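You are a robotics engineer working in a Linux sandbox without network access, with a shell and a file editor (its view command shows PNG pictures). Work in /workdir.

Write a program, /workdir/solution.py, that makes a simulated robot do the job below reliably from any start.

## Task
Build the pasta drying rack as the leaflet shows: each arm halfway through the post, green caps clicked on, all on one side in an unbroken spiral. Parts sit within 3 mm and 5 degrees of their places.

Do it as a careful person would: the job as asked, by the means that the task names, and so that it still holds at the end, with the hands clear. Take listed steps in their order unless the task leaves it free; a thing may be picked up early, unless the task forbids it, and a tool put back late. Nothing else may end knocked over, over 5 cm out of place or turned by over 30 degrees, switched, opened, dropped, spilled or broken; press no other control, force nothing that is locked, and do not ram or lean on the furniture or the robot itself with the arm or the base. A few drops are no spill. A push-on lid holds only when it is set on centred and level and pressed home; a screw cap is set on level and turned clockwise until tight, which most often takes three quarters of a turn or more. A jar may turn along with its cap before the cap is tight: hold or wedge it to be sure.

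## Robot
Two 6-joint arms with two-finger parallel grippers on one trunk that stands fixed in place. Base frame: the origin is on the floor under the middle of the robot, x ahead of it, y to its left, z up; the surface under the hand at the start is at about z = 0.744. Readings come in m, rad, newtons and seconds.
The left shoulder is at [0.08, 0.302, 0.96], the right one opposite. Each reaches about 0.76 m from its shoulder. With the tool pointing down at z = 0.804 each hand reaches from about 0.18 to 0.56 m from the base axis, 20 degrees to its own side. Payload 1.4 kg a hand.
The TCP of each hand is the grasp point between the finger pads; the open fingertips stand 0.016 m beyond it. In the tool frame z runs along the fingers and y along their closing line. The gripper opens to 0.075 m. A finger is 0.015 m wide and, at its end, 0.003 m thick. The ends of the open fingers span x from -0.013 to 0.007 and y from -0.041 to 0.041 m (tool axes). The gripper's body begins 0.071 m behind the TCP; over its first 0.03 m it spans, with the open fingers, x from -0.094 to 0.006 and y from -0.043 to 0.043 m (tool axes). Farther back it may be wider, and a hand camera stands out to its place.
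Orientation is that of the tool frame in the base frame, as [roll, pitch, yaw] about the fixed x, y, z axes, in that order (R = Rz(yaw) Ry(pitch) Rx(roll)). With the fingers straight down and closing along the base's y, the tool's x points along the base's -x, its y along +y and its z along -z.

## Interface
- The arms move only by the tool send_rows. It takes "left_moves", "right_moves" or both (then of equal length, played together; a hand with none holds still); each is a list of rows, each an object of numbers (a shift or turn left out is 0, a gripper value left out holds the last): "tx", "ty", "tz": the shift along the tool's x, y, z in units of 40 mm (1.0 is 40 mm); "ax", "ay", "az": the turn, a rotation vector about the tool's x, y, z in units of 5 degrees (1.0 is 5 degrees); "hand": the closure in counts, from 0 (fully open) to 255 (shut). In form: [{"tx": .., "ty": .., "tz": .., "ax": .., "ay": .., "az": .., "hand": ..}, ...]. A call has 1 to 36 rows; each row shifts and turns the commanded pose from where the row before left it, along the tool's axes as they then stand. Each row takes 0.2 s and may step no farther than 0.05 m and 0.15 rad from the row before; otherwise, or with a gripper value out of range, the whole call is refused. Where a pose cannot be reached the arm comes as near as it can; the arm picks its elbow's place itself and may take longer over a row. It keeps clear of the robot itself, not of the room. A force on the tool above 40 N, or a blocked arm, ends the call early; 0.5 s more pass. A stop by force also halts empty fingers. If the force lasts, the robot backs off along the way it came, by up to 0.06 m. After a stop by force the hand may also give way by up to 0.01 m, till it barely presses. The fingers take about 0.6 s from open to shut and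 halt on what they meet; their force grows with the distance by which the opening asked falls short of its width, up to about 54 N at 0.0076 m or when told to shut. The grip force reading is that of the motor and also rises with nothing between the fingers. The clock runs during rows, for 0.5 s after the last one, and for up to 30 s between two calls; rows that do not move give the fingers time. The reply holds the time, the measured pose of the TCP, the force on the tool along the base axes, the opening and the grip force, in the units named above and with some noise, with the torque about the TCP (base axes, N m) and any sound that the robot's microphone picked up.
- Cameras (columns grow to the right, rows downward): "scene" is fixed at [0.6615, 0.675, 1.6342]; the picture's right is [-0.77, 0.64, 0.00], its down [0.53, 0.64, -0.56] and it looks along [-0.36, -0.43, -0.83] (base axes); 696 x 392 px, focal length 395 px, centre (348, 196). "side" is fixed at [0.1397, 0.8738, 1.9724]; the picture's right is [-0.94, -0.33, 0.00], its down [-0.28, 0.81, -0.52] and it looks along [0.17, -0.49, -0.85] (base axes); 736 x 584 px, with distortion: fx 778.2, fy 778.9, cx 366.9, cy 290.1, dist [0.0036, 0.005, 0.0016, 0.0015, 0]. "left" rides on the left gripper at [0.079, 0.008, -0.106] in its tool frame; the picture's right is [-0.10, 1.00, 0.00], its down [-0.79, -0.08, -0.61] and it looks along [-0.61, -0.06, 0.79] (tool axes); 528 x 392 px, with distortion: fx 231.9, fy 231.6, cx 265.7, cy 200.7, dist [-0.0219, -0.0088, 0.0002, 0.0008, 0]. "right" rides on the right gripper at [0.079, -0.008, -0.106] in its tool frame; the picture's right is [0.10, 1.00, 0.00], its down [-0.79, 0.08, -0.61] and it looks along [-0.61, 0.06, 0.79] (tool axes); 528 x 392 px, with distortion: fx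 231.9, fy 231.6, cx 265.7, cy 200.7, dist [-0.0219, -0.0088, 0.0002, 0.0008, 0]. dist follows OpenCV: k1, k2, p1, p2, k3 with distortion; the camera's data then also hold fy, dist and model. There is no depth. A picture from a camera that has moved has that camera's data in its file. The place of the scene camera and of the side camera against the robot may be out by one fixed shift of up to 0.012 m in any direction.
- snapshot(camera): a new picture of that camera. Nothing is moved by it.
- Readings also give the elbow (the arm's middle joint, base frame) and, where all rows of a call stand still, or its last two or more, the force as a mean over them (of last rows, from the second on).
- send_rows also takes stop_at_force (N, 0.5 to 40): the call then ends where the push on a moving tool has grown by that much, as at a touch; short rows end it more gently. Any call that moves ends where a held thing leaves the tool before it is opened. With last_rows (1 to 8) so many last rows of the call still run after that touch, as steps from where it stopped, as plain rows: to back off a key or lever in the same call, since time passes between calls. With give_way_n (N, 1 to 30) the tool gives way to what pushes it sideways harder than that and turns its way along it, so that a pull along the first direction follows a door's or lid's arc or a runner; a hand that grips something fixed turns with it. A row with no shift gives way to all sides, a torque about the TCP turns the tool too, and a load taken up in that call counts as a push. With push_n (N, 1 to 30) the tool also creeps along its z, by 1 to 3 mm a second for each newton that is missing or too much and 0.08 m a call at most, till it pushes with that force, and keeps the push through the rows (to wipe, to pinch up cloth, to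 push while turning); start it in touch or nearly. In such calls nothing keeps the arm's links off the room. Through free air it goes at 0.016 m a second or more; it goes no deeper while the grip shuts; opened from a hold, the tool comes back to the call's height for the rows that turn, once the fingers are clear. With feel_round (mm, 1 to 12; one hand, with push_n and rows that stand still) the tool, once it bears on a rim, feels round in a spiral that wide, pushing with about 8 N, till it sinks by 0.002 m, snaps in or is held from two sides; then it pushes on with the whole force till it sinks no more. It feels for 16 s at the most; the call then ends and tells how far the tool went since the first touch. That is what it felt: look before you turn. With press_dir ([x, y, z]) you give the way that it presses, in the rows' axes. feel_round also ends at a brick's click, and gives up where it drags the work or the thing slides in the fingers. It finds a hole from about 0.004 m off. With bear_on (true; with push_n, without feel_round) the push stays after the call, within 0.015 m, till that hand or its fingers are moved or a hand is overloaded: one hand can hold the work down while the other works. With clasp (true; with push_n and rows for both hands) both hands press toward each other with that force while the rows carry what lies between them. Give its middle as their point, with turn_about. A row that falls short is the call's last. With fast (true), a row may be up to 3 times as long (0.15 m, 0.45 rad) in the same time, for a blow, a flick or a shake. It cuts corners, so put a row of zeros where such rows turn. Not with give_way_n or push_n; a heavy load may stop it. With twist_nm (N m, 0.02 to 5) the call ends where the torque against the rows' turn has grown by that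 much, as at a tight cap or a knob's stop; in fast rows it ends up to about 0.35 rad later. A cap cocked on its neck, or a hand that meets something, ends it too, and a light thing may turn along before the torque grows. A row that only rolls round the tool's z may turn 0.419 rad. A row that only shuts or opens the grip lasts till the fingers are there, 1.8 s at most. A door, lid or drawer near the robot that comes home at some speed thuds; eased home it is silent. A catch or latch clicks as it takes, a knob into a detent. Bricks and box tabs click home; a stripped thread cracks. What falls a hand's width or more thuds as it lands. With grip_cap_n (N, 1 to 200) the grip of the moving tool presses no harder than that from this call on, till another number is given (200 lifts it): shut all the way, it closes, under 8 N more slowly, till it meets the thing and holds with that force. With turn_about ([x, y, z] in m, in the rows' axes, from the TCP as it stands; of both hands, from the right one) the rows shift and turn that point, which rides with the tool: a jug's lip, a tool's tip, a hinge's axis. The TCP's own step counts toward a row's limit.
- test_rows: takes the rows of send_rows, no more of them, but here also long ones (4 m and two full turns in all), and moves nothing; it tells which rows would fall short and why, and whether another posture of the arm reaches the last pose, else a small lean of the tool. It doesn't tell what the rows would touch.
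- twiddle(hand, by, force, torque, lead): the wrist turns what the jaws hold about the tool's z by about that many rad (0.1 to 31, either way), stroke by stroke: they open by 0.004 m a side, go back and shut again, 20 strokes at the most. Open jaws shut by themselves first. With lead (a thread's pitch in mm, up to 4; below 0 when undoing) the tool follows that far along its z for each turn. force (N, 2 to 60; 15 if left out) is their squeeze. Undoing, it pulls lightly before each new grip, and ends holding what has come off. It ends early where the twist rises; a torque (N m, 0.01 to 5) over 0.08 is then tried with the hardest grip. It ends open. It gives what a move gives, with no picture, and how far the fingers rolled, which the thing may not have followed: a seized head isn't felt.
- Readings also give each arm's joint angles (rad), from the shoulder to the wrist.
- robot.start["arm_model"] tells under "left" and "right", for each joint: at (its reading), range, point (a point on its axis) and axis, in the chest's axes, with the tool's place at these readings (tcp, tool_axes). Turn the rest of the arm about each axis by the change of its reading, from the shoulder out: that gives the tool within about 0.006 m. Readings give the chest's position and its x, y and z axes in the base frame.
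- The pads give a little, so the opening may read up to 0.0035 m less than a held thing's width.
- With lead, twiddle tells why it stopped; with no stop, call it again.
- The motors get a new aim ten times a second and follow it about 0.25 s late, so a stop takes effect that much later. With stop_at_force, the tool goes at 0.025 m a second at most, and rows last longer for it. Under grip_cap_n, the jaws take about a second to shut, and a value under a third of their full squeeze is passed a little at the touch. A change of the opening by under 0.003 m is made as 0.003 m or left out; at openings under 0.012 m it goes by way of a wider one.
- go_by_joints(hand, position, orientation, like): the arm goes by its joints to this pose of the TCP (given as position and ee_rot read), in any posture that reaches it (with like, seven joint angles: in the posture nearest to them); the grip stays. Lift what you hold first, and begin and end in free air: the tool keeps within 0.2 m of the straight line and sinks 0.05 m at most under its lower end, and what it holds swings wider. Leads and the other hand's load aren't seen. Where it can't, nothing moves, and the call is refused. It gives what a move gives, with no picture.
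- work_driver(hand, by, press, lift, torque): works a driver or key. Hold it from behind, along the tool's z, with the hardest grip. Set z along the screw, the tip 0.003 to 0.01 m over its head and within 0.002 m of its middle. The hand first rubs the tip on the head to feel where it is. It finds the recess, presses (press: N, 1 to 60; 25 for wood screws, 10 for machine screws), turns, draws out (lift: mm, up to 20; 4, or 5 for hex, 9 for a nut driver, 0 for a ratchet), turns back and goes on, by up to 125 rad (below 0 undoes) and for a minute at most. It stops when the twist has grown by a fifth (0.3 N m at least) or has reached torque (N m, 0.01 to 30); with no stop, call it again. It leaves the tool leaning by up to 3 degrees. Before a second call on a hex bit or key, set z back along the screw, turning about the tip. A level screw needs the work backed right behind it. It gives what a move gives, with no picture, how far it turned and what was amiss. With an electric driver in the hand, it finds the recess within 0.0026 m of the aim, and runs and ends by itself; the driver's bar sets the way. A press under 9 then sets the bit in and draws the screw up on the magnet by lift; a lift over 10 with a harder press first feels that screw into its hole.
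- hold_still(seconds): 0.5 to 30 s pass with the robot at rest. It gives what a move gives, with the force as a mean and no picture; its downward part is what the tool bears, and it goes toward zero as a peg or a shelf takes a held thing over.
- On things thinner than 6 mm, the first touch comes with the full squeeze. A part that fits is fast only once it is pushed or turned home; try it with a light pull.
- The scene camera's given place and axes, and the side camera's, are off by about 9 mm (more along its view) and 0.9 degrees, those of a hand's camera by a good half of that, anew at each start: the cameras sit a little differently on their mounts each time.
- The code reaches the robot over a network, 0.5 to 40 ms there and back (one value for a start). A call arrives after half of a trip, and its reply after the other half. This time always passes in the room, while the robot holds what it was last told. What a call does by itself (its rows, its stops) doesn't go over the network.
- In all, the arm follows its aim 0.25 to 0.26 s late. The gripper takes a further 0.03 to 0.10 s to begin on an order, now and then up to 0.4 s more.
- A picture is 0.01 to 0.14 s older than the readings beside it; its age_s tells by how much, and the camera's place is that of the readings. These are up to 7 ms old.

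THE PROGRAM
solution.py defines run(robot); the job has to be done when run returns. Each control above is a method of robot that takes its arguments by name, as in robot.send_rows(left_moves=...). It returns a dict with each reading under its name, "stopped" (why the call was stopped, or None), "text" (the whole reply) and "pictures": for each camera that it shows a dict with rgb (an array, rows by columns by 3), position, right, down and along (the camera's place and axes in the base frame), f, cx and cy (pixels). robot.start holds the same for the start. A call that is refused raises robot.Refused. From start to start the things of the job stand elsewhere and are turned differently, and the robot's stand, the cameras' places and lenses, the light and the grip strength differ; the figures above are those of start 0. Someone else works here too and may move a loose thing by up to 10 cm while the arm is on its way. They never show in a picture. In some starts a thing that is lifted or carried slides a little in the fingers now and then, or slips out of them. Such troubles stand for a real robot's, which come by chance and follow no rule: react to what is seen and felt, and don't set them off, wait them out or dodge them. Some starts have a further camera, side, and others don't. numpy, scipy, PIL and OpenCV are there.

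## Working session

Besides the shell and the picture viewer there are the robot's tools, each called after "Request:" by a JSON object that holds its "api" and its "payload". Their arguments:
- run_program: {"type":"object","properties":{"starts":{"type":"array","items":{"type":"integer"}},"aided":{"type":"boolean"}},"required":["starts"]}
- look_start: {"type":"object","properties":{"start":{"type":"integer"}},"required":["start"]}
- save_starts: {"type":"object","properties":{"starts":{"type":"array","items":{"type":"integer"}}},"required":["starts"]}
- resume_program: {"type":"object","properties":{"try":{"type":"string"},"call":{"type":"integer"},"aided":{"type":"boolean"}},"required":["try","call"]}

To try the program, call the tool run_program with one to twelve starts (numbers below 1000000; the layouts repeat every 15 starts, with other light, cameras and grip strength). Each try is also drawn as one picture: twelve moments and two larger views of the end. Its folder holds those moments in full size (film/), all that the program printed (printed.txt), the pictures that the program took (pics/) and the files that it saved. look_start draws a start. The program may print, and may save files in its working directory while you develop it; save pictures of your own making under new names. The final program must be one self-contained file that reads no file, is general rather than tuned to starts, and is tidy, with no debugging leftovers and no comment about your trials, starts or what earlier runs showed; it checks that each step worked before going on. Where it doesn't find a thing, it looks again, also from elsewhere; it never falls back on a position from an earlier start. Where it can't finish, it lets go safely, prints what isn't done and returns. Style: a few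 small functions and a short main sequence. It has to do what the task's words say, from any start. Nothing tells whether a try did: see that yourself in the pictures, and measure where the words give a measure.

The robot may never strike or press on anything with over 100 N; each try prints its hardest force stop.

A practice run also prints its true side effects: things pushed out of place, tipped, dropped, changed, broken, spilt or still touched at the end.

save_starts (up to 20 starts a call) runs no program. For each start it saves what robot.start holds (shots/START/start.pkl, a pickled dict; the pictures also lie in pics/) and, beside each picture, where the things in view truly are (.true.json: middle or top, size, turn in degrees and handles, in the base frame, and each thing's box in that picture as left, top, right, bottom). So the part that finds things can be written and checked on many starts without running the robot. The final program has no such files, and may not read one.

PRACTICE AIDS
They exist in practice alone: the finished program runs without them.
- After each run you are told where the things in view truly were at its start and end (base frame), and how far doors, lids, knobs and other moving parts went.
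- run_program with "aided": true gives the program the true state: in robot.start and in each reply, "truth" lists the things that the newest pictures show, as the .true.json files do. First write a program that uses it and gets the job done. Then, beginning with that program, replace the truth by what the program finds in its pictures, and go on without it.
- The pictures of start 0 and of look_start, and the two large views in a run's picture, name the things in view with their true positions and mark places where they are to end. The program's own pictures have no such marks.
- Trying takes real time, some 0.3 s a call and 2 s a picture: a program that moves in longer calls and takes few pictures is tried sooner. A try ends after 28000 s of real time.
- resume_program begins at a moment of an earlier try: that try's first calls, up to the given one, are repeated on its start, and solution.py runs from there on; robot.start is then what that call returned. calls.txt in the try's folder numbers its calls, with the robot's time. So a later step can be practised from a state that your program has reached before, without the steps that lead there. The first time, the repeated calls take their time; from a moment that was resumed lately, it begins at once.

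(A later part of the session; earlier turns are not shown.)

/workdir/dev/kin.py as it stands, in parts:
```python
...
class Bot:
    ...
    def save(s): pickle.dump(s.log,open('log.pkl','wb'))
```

View /workdir/tmp/end057_0.png

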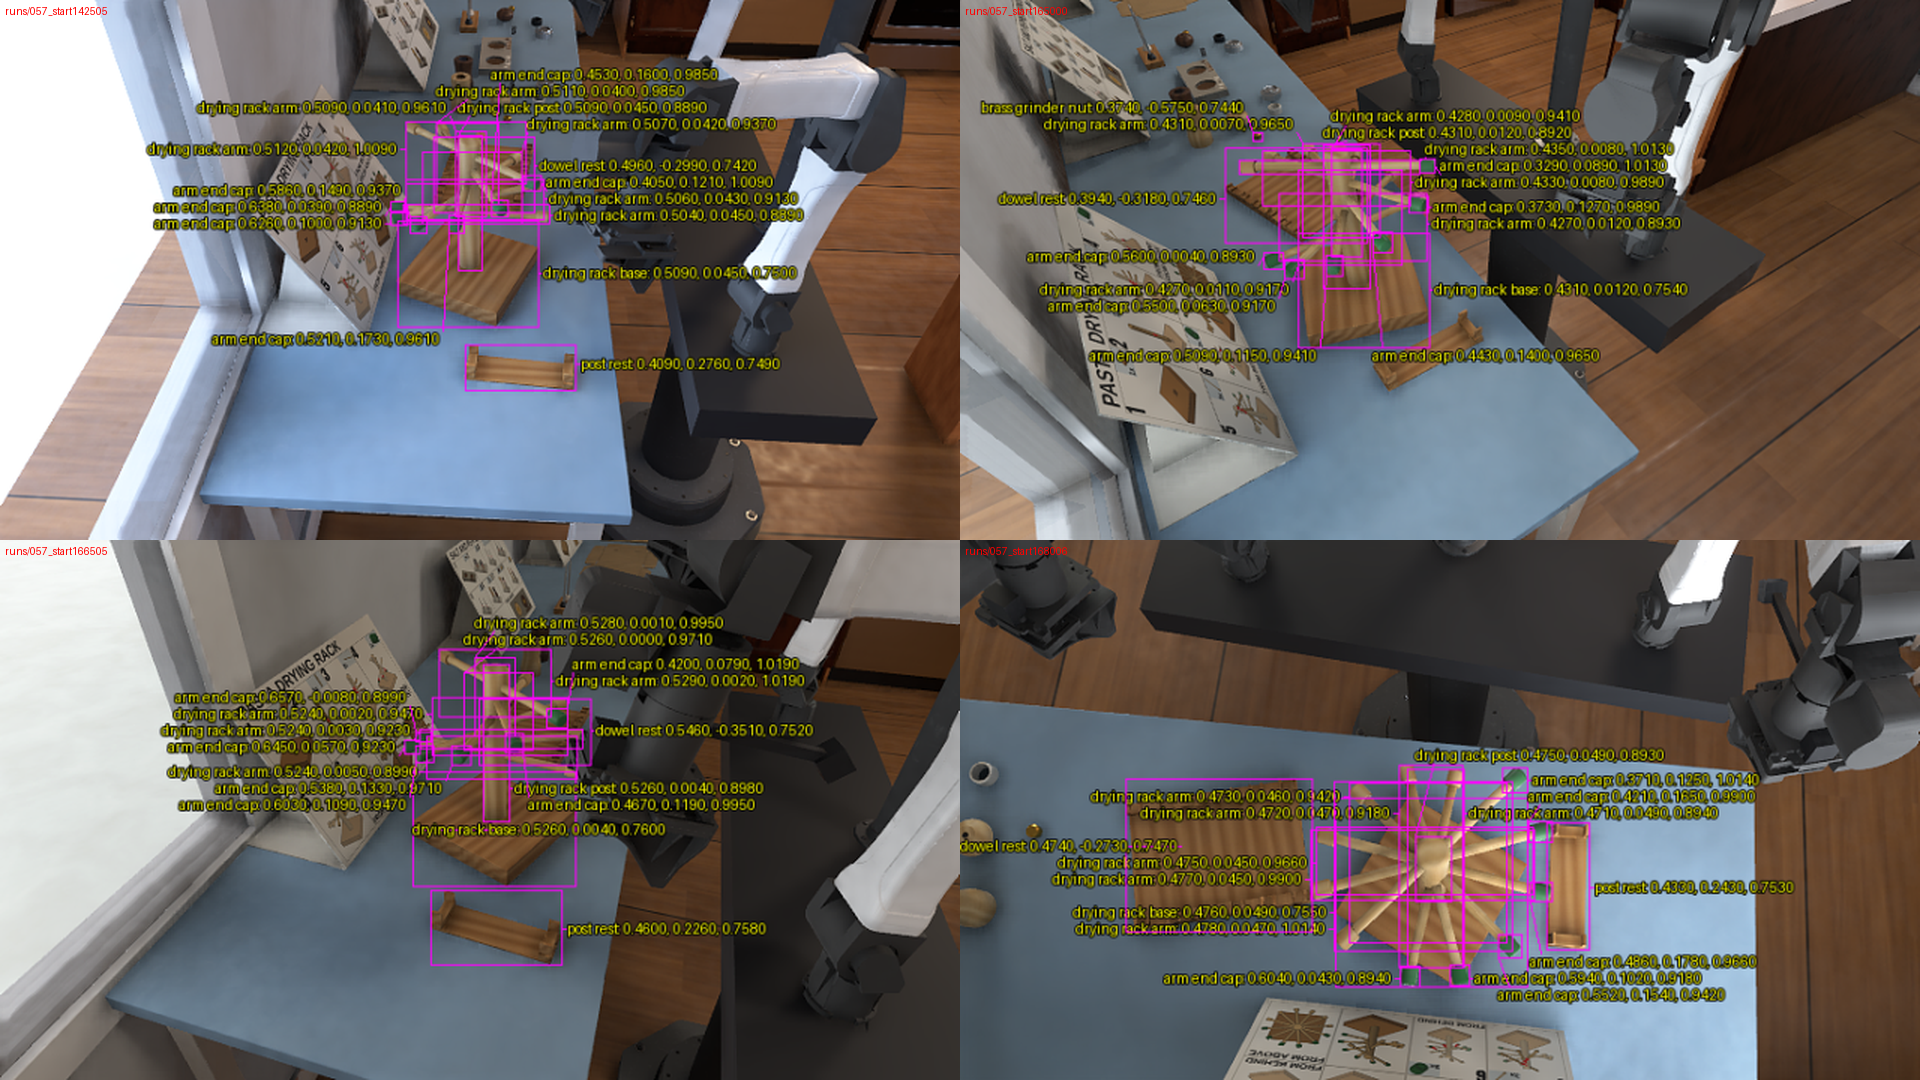

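View /workdir/tmp/end057_1.png

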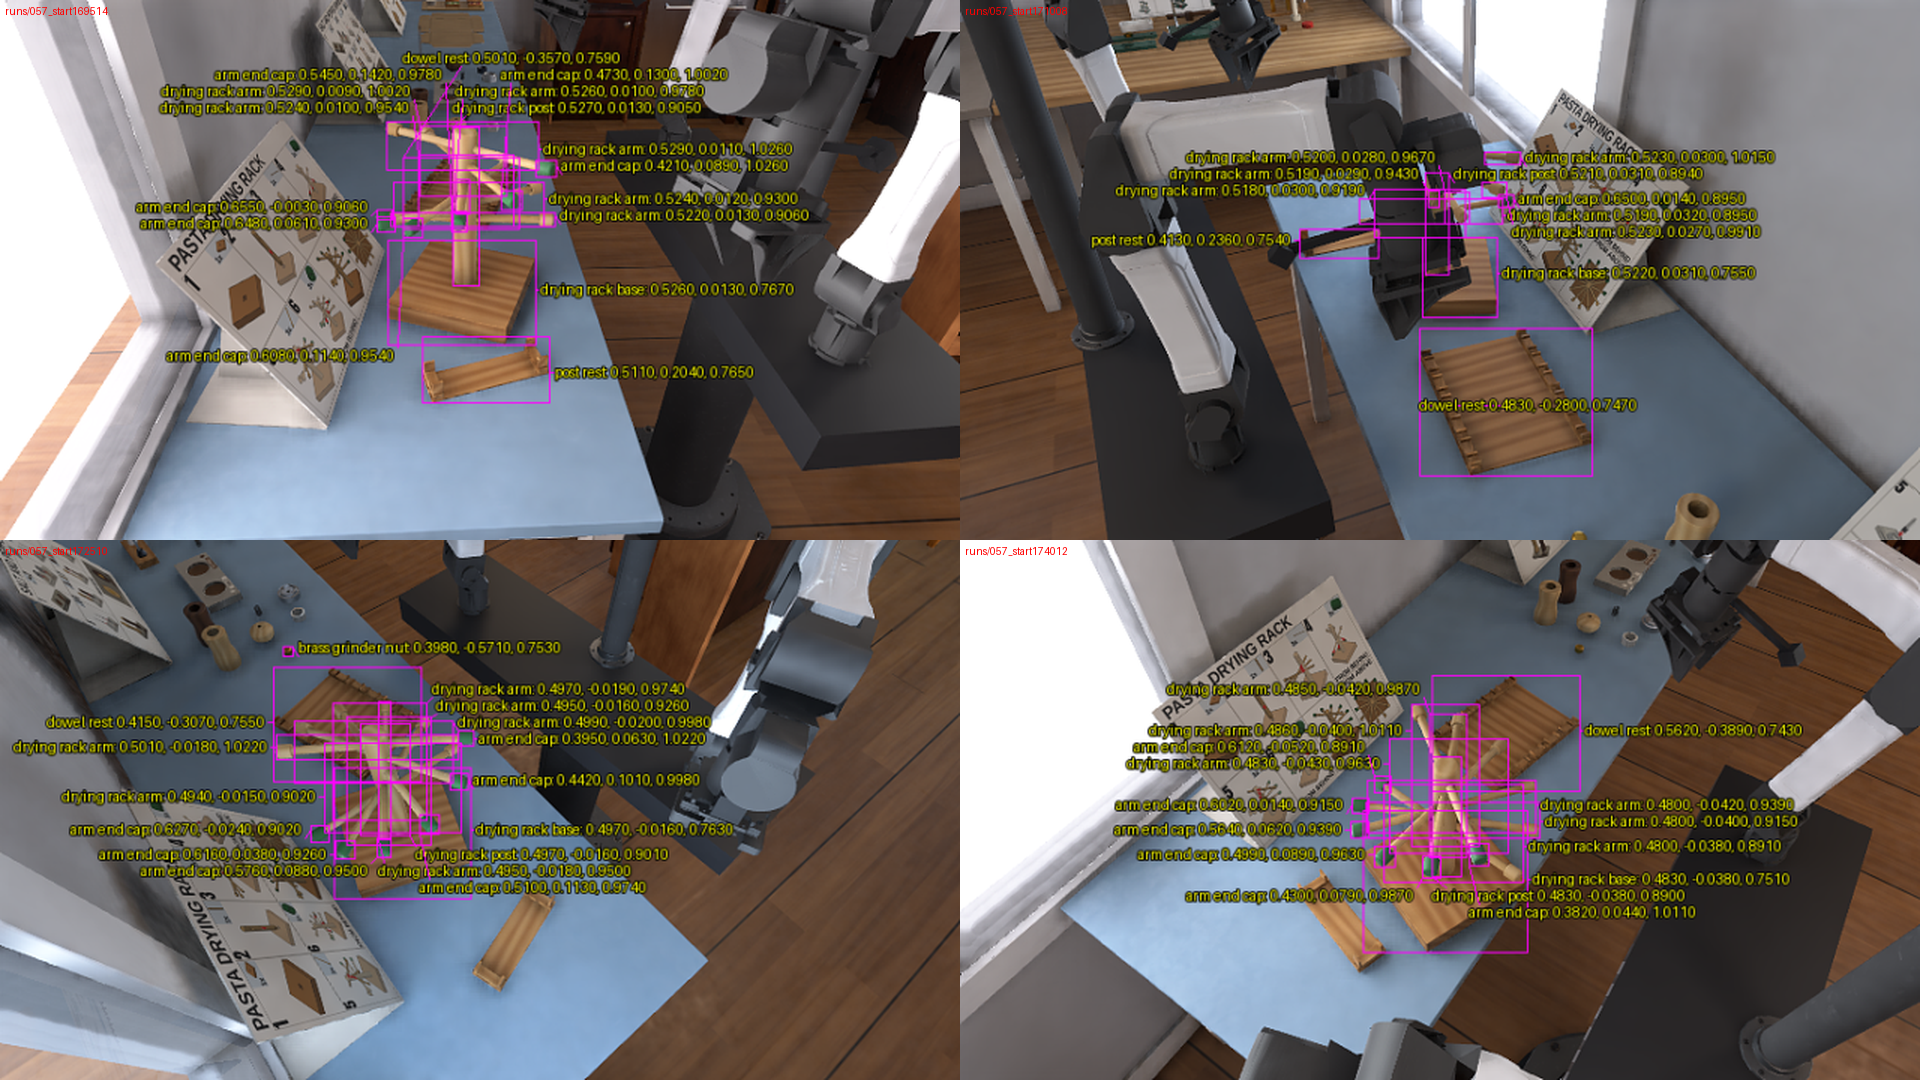

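View /workdir/tmp/end057_2.png

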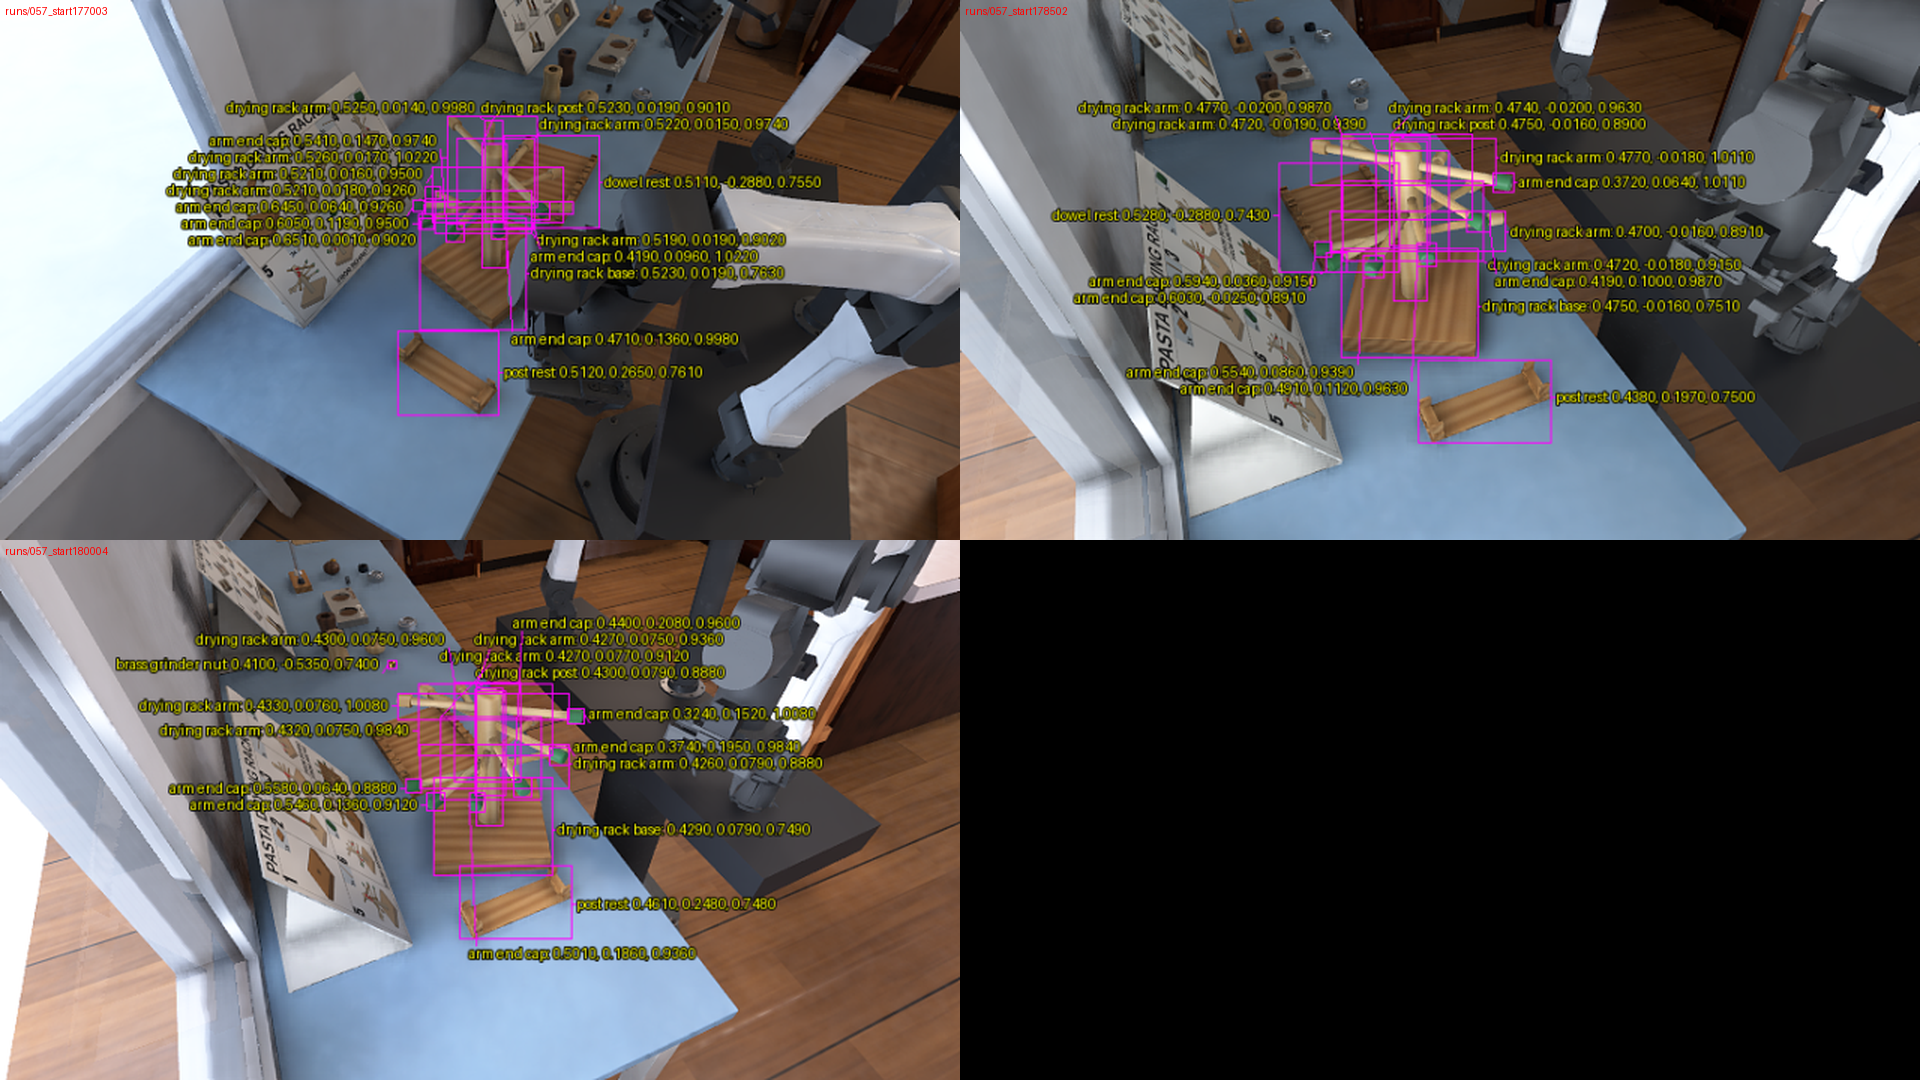

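```bash
cd /workdir && ls runs/057_start171008/pics | grep png | tail -8 && python3 -c "
import numpy as np
# post axis, arms low->high, caps low->high (mm)
T={
142505:((509,45),[(504,45),(506,43),(507,42),(509,41),(511,40),(512,42)],[(638,39),(626,100),(586,149),(521,173),(453,160),(405,121)]),
165000:((431,12),[(427,12),(427,11),(428,9),(431,7),(433,8),(435,8)],[(560,4),(550,63),(509,115),(443,140),(373,127),(329,89)]),
166505:((526,4),[(524,5),(524,3),(524,2),(526,0),(528,1),(529,2)],[(657,-8),(645,57),(603,109),(538,133),(467,119),(420,79)]),
168006:((475,49),[(471,49),(472,47),(473,46),(475,45),(477,45),(478,47)],[(604,43),(594,102),(552,154),(486,178),(421,165),(371,125)]),
169514:((527,13),[(522,13),(524,12),(524,10),(526,10),(529,9),(529,11)],[(655,-3),(648,61),(608,114),(545,142),(473,130),(421,89)]),
171008:((521,31),[(519,32),(518,30),(519,29),(520,28),(523,27),(523,30)],[(650,14)]),
172510:((497,-16),[(494,-15),(495,-16),(495,-18),(497,-19),(499,-20),(501,-18)],[(627,-24),(616,38),(576,88),(510,113),(442,101),(395,63)]),
174012:((483,-38),[(480,-38),(480,-40),(480,-42),(483,-43),(485,-42),(486,-40)],[(612,-52),(602,14),(564,62),(499,89),(430,79),(382,44)]),
175513:((477,49),[(474,49),(475,48),(474,45),(477,45),(479,45),(480,47)],[(607,37),(596,102),(553,153),(492,177),(419,163),(369,120)]),
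177003:((523,19),[(519,19),(521,18),(521,16),(522,15),(525,14),(526,17)],[(651,1),(645,64),(605,119),(541,147),(471,136),(419,96)]),
178502:((475,-16),[(470,-16),(472,-18),(472,-19),(474,-20),(477,-20),(477,-18)],[(603,-25),(594,36),(554,86),(491,112),(419,100),(372,64)]),
180004:((430,79),[(426,79),(427,77),(427,75),(430,75),(432,75),(433,76)],[(558,64),(546,136),(501,186),(440,208),(374,195),(324,152)]),
}
for s,(p,a,c) in T.items():
    a=np.array(a)-p; c=np.array(c)-p
    ang=np.degrees(np.arctan2(c[:,1],c[:,0]))-30*np.arange(len(c))
    print(s,'arm off',np.round(np.hypot(*a.T)-4,1),'cap r',np.round(np.hypot(*c.T),1),'ang',np.round(ang-ang.mean(),1))
"
python3 -c "
from PIL import Image
import glob
f=sorted(glob.glob('/workdir/runs/057_start171008/pics/*.png')+glob.glob('/workdir/runs/057_start171008/pics/*.jpg'))[-6:]
S=Image.new('RGB',(1584,784))
for i,x in enumerate(f): S.paste(Image.open(x).convert('RGB').resize((528,392)),((i%3)*528,(i//3)*392))
S.save('/workdir/tmp/end171008.png'); print(f)
"
```

```text
961_left.png
970_left.png
973_left.png
977_left.png
980_left.png
984_left.png
991_left.png
994_left.png
142505 arm off [ 1.  -0.4 -0.4  0.   1.4  0.2] cap r [129.1 129.3 129.4 128.6 127.9 128.8] ang [ 2.3  0.1 -1.6 -0.4  0.9 -1.2]
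165000 arm off [0.  0.1 0.2 1.  0.5 1.7] cap r [129.2 129.5 129.2 128.6 128.8 127.8] ang [ 2.  -1.3 -1.6  0.2  2.3 -1.5]
166505 arm off [-1.8 -1.8 -1.2  0.  -0.4 -0.4] cap r [131.5 130.3 130.2 129.6 129.3 129.8] ang [-0.1 -0.8 -1.1 -0.2  2.3 -0.1]
168006 arm off [ 0.  -0.4 -0.4  0.   0.5 -0.4] cap r [129.1 130.3 130.2 129.5 128.  128.8] ang [ 2.5 -0.8 -1.1  0.3  0.1 -1. ]
169514 arm off [ 1.  -0.8  0.2 -0.8  0.5 -1.2] cap r [129.  130.2 129.5 130.2 128.9 130.4] ang [ 0.  -1.2 -1.6 -0.8  1.9  1.5]
171008 arm off [-1.8 -0.8 -1.2 -0.8  0.5 -1.8] cap r [130.1] ang [0.]
172510 arm off [-0.8 -2.  -1.2 -1.   0.5  0.5] cap r [130.2 130.7 130.6 129.7 129.3 129. ] ang [ 2.3  0.2 -1.4  0.   1.  -2. ]
174012 arm off [-1.  -0.4  1.   1.   0.5 -0.4] cap r [129.8 129.9 128.7 128.  128.4 130.1] ang [ 1.1  0.9 -1.8  0.1  1.6 -1.8]
175513 arm off [-1.  -1.8  1.   0.   0.5 -0.4] cap r [130.6 130.3 128.8 128.9 127.9 129.2] ang [-0.2 -0.9 -1.1 -1.6  2.   1.8]
177003 arm off [ 0.  -1.8 -0.4  0.1  1.4 -0.4] cap r [129.3 130.  129.3 129.3 128.  129.4] ang [-0.1 -1.8 -1.4 -0.1  1.9  1.4]
178502 arm off [ 1.  -0.4  0.2  0.1  0.5 -1.2] cap r [128.3 129.9 129.  129.  128.8 130.4] ang [ 2.2 -0.2 -1.5 -0.9  2.  -1.6]
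180004 arm off [ 0.  -0.4  1.   0.   0.5  0.2] cap r [128.9 129.2 128.4 129.4 128.8 128.7] ang [-2.1  0.7  1.   0.1  0.3 -0. ]
['/workdir/runs/057_start171008/pics/973_left.png', '/workdir/runs/057_start171008/pics/977_left.png', '/workdir/runs/057_start171008/pics/980_left.png', '/workdir/runs/057_start171008/pics/984_left.png', '/workdir/runs/057_start171008/pics/991_left.png', '/workdir/runs/057_start171008/pics/994_left.png']
```

View /workdir/runs/057_start171008/film.png

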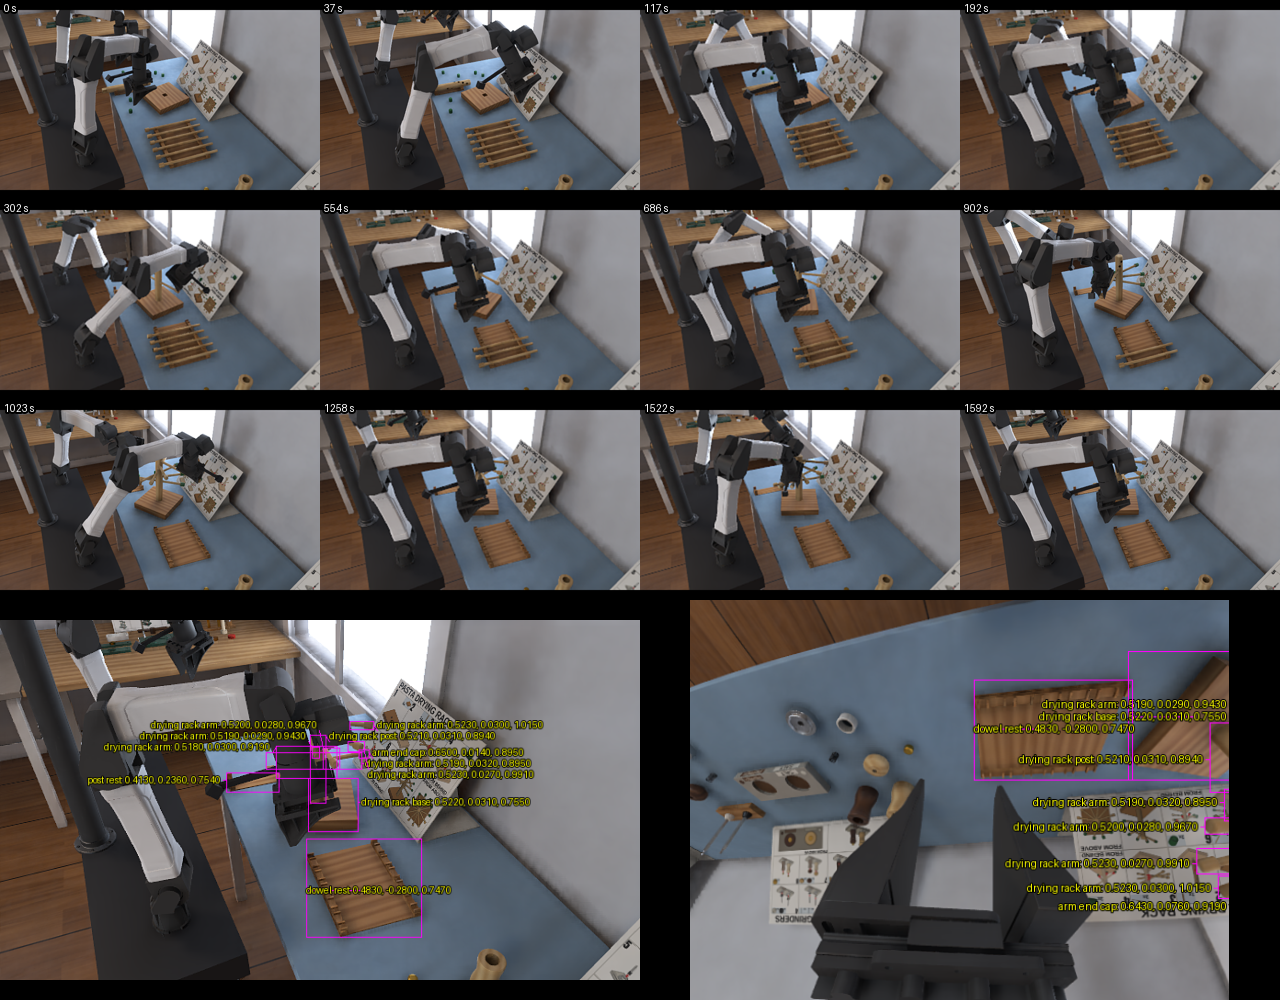

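View /workdir/tmp/end171008.png

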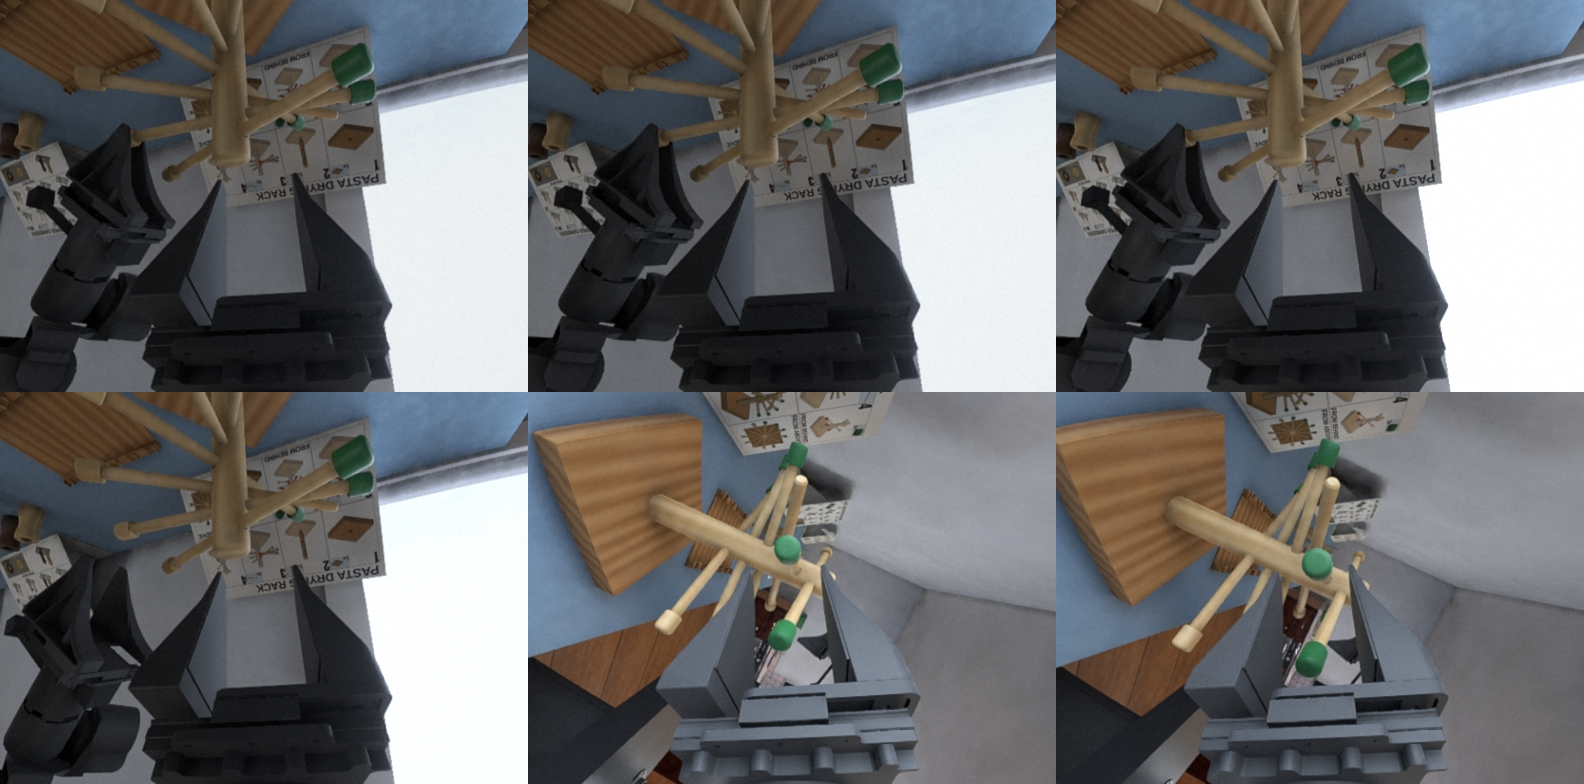

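```bash
cd /workdir && tail -3 runs/057_start171008/calls.txt | cut -c1-200; grep -ci click runs/057_start171008/calls.txt; python3 -c "
from PIL import Image, ImageDraw
import glob,os
f=sorted(glob.glob('/workdir/runs/057_start171008/pics/*.png'),key=lambda x:int(os.path.basename(x).split('_')[0]))[-9:]
S=Image.new('RGB',(1584,1176))
for i,x in enumerate(f):
    im=Image.open(x).convert('RGB').resize((528,392)); ImageDraw.Draw(im).text((5,5),os.path.basename(x),fill=(255,0,0)); S.paste(im,((i%3)*528,(i//3)*392))
S.save('/workdir/tmp/end171008b.png'); print([os.path.basename(x) for x in f])
"
```

```text
1222 1590.2 s snapshot
1223 1591.1 s send_rows
1224 1591.8 s send_rows
0
['1253_right.png', '1256_right.png', '1259_right.png', '1263_right.png', '1268_left.png', '1271_left.png', '1275_right.png', '1278_right.png', '1281_scene.png']
```

View /workdir/tmp/end171008b.png

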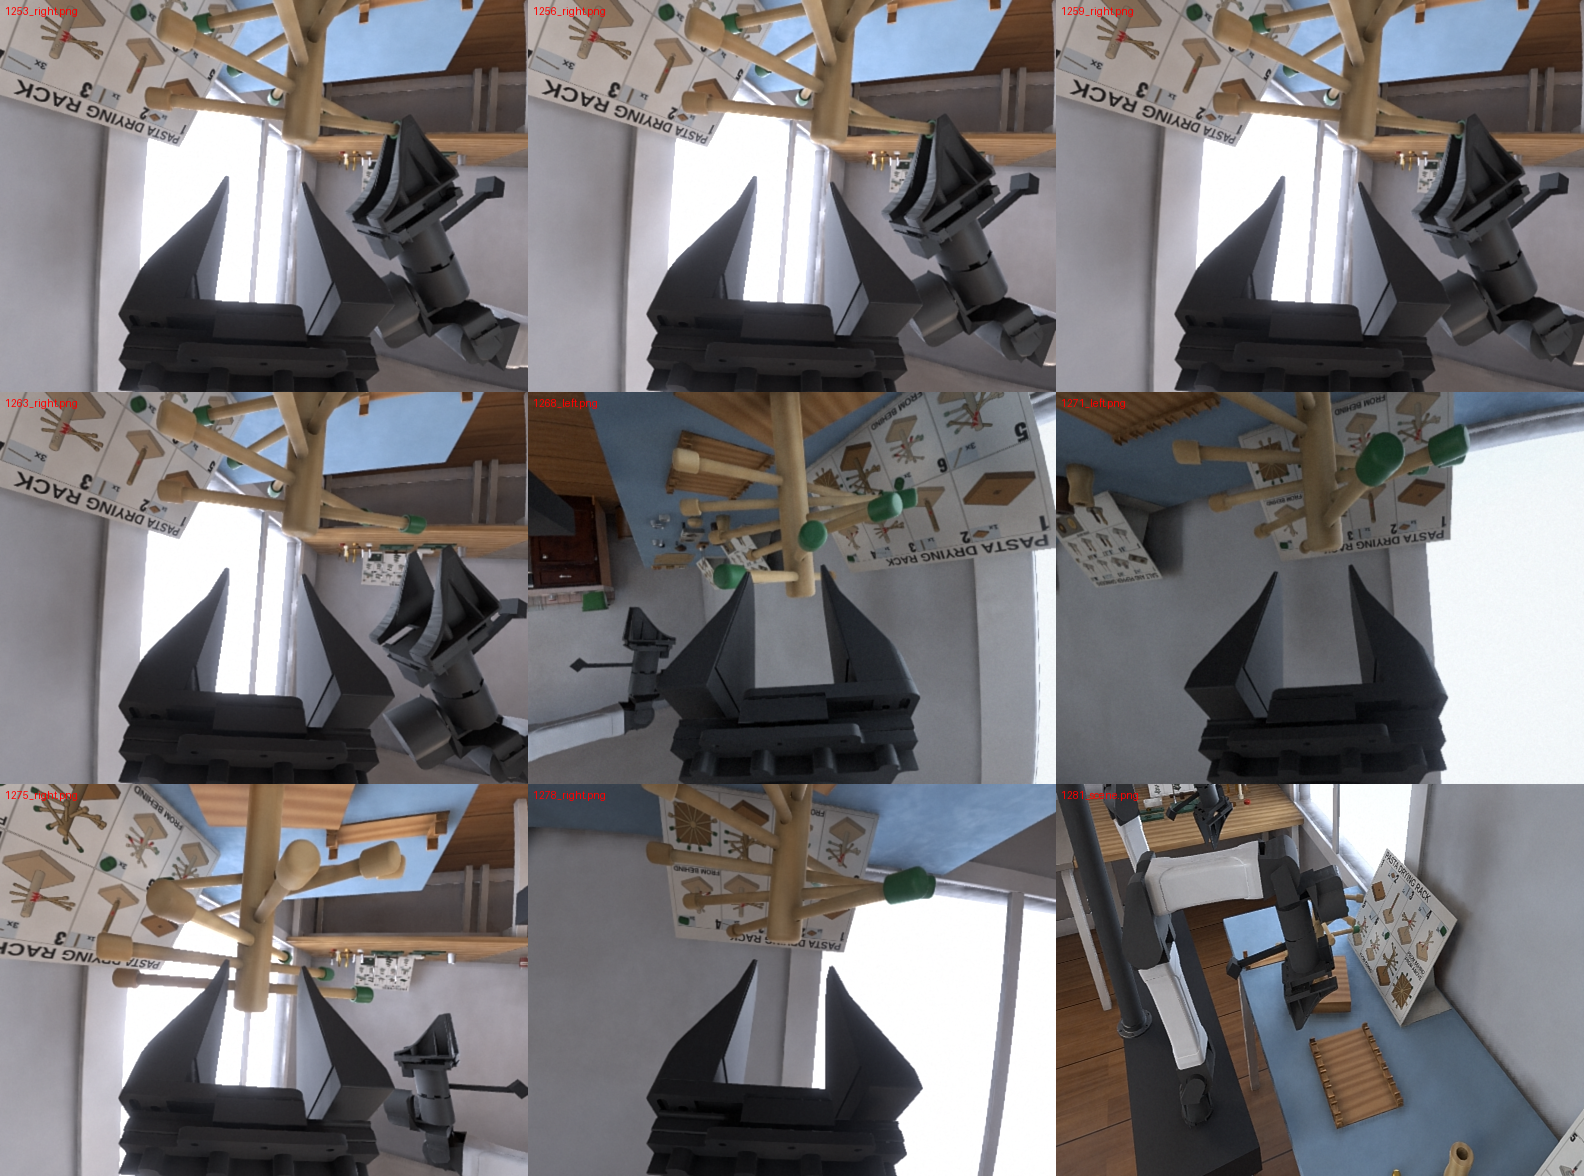

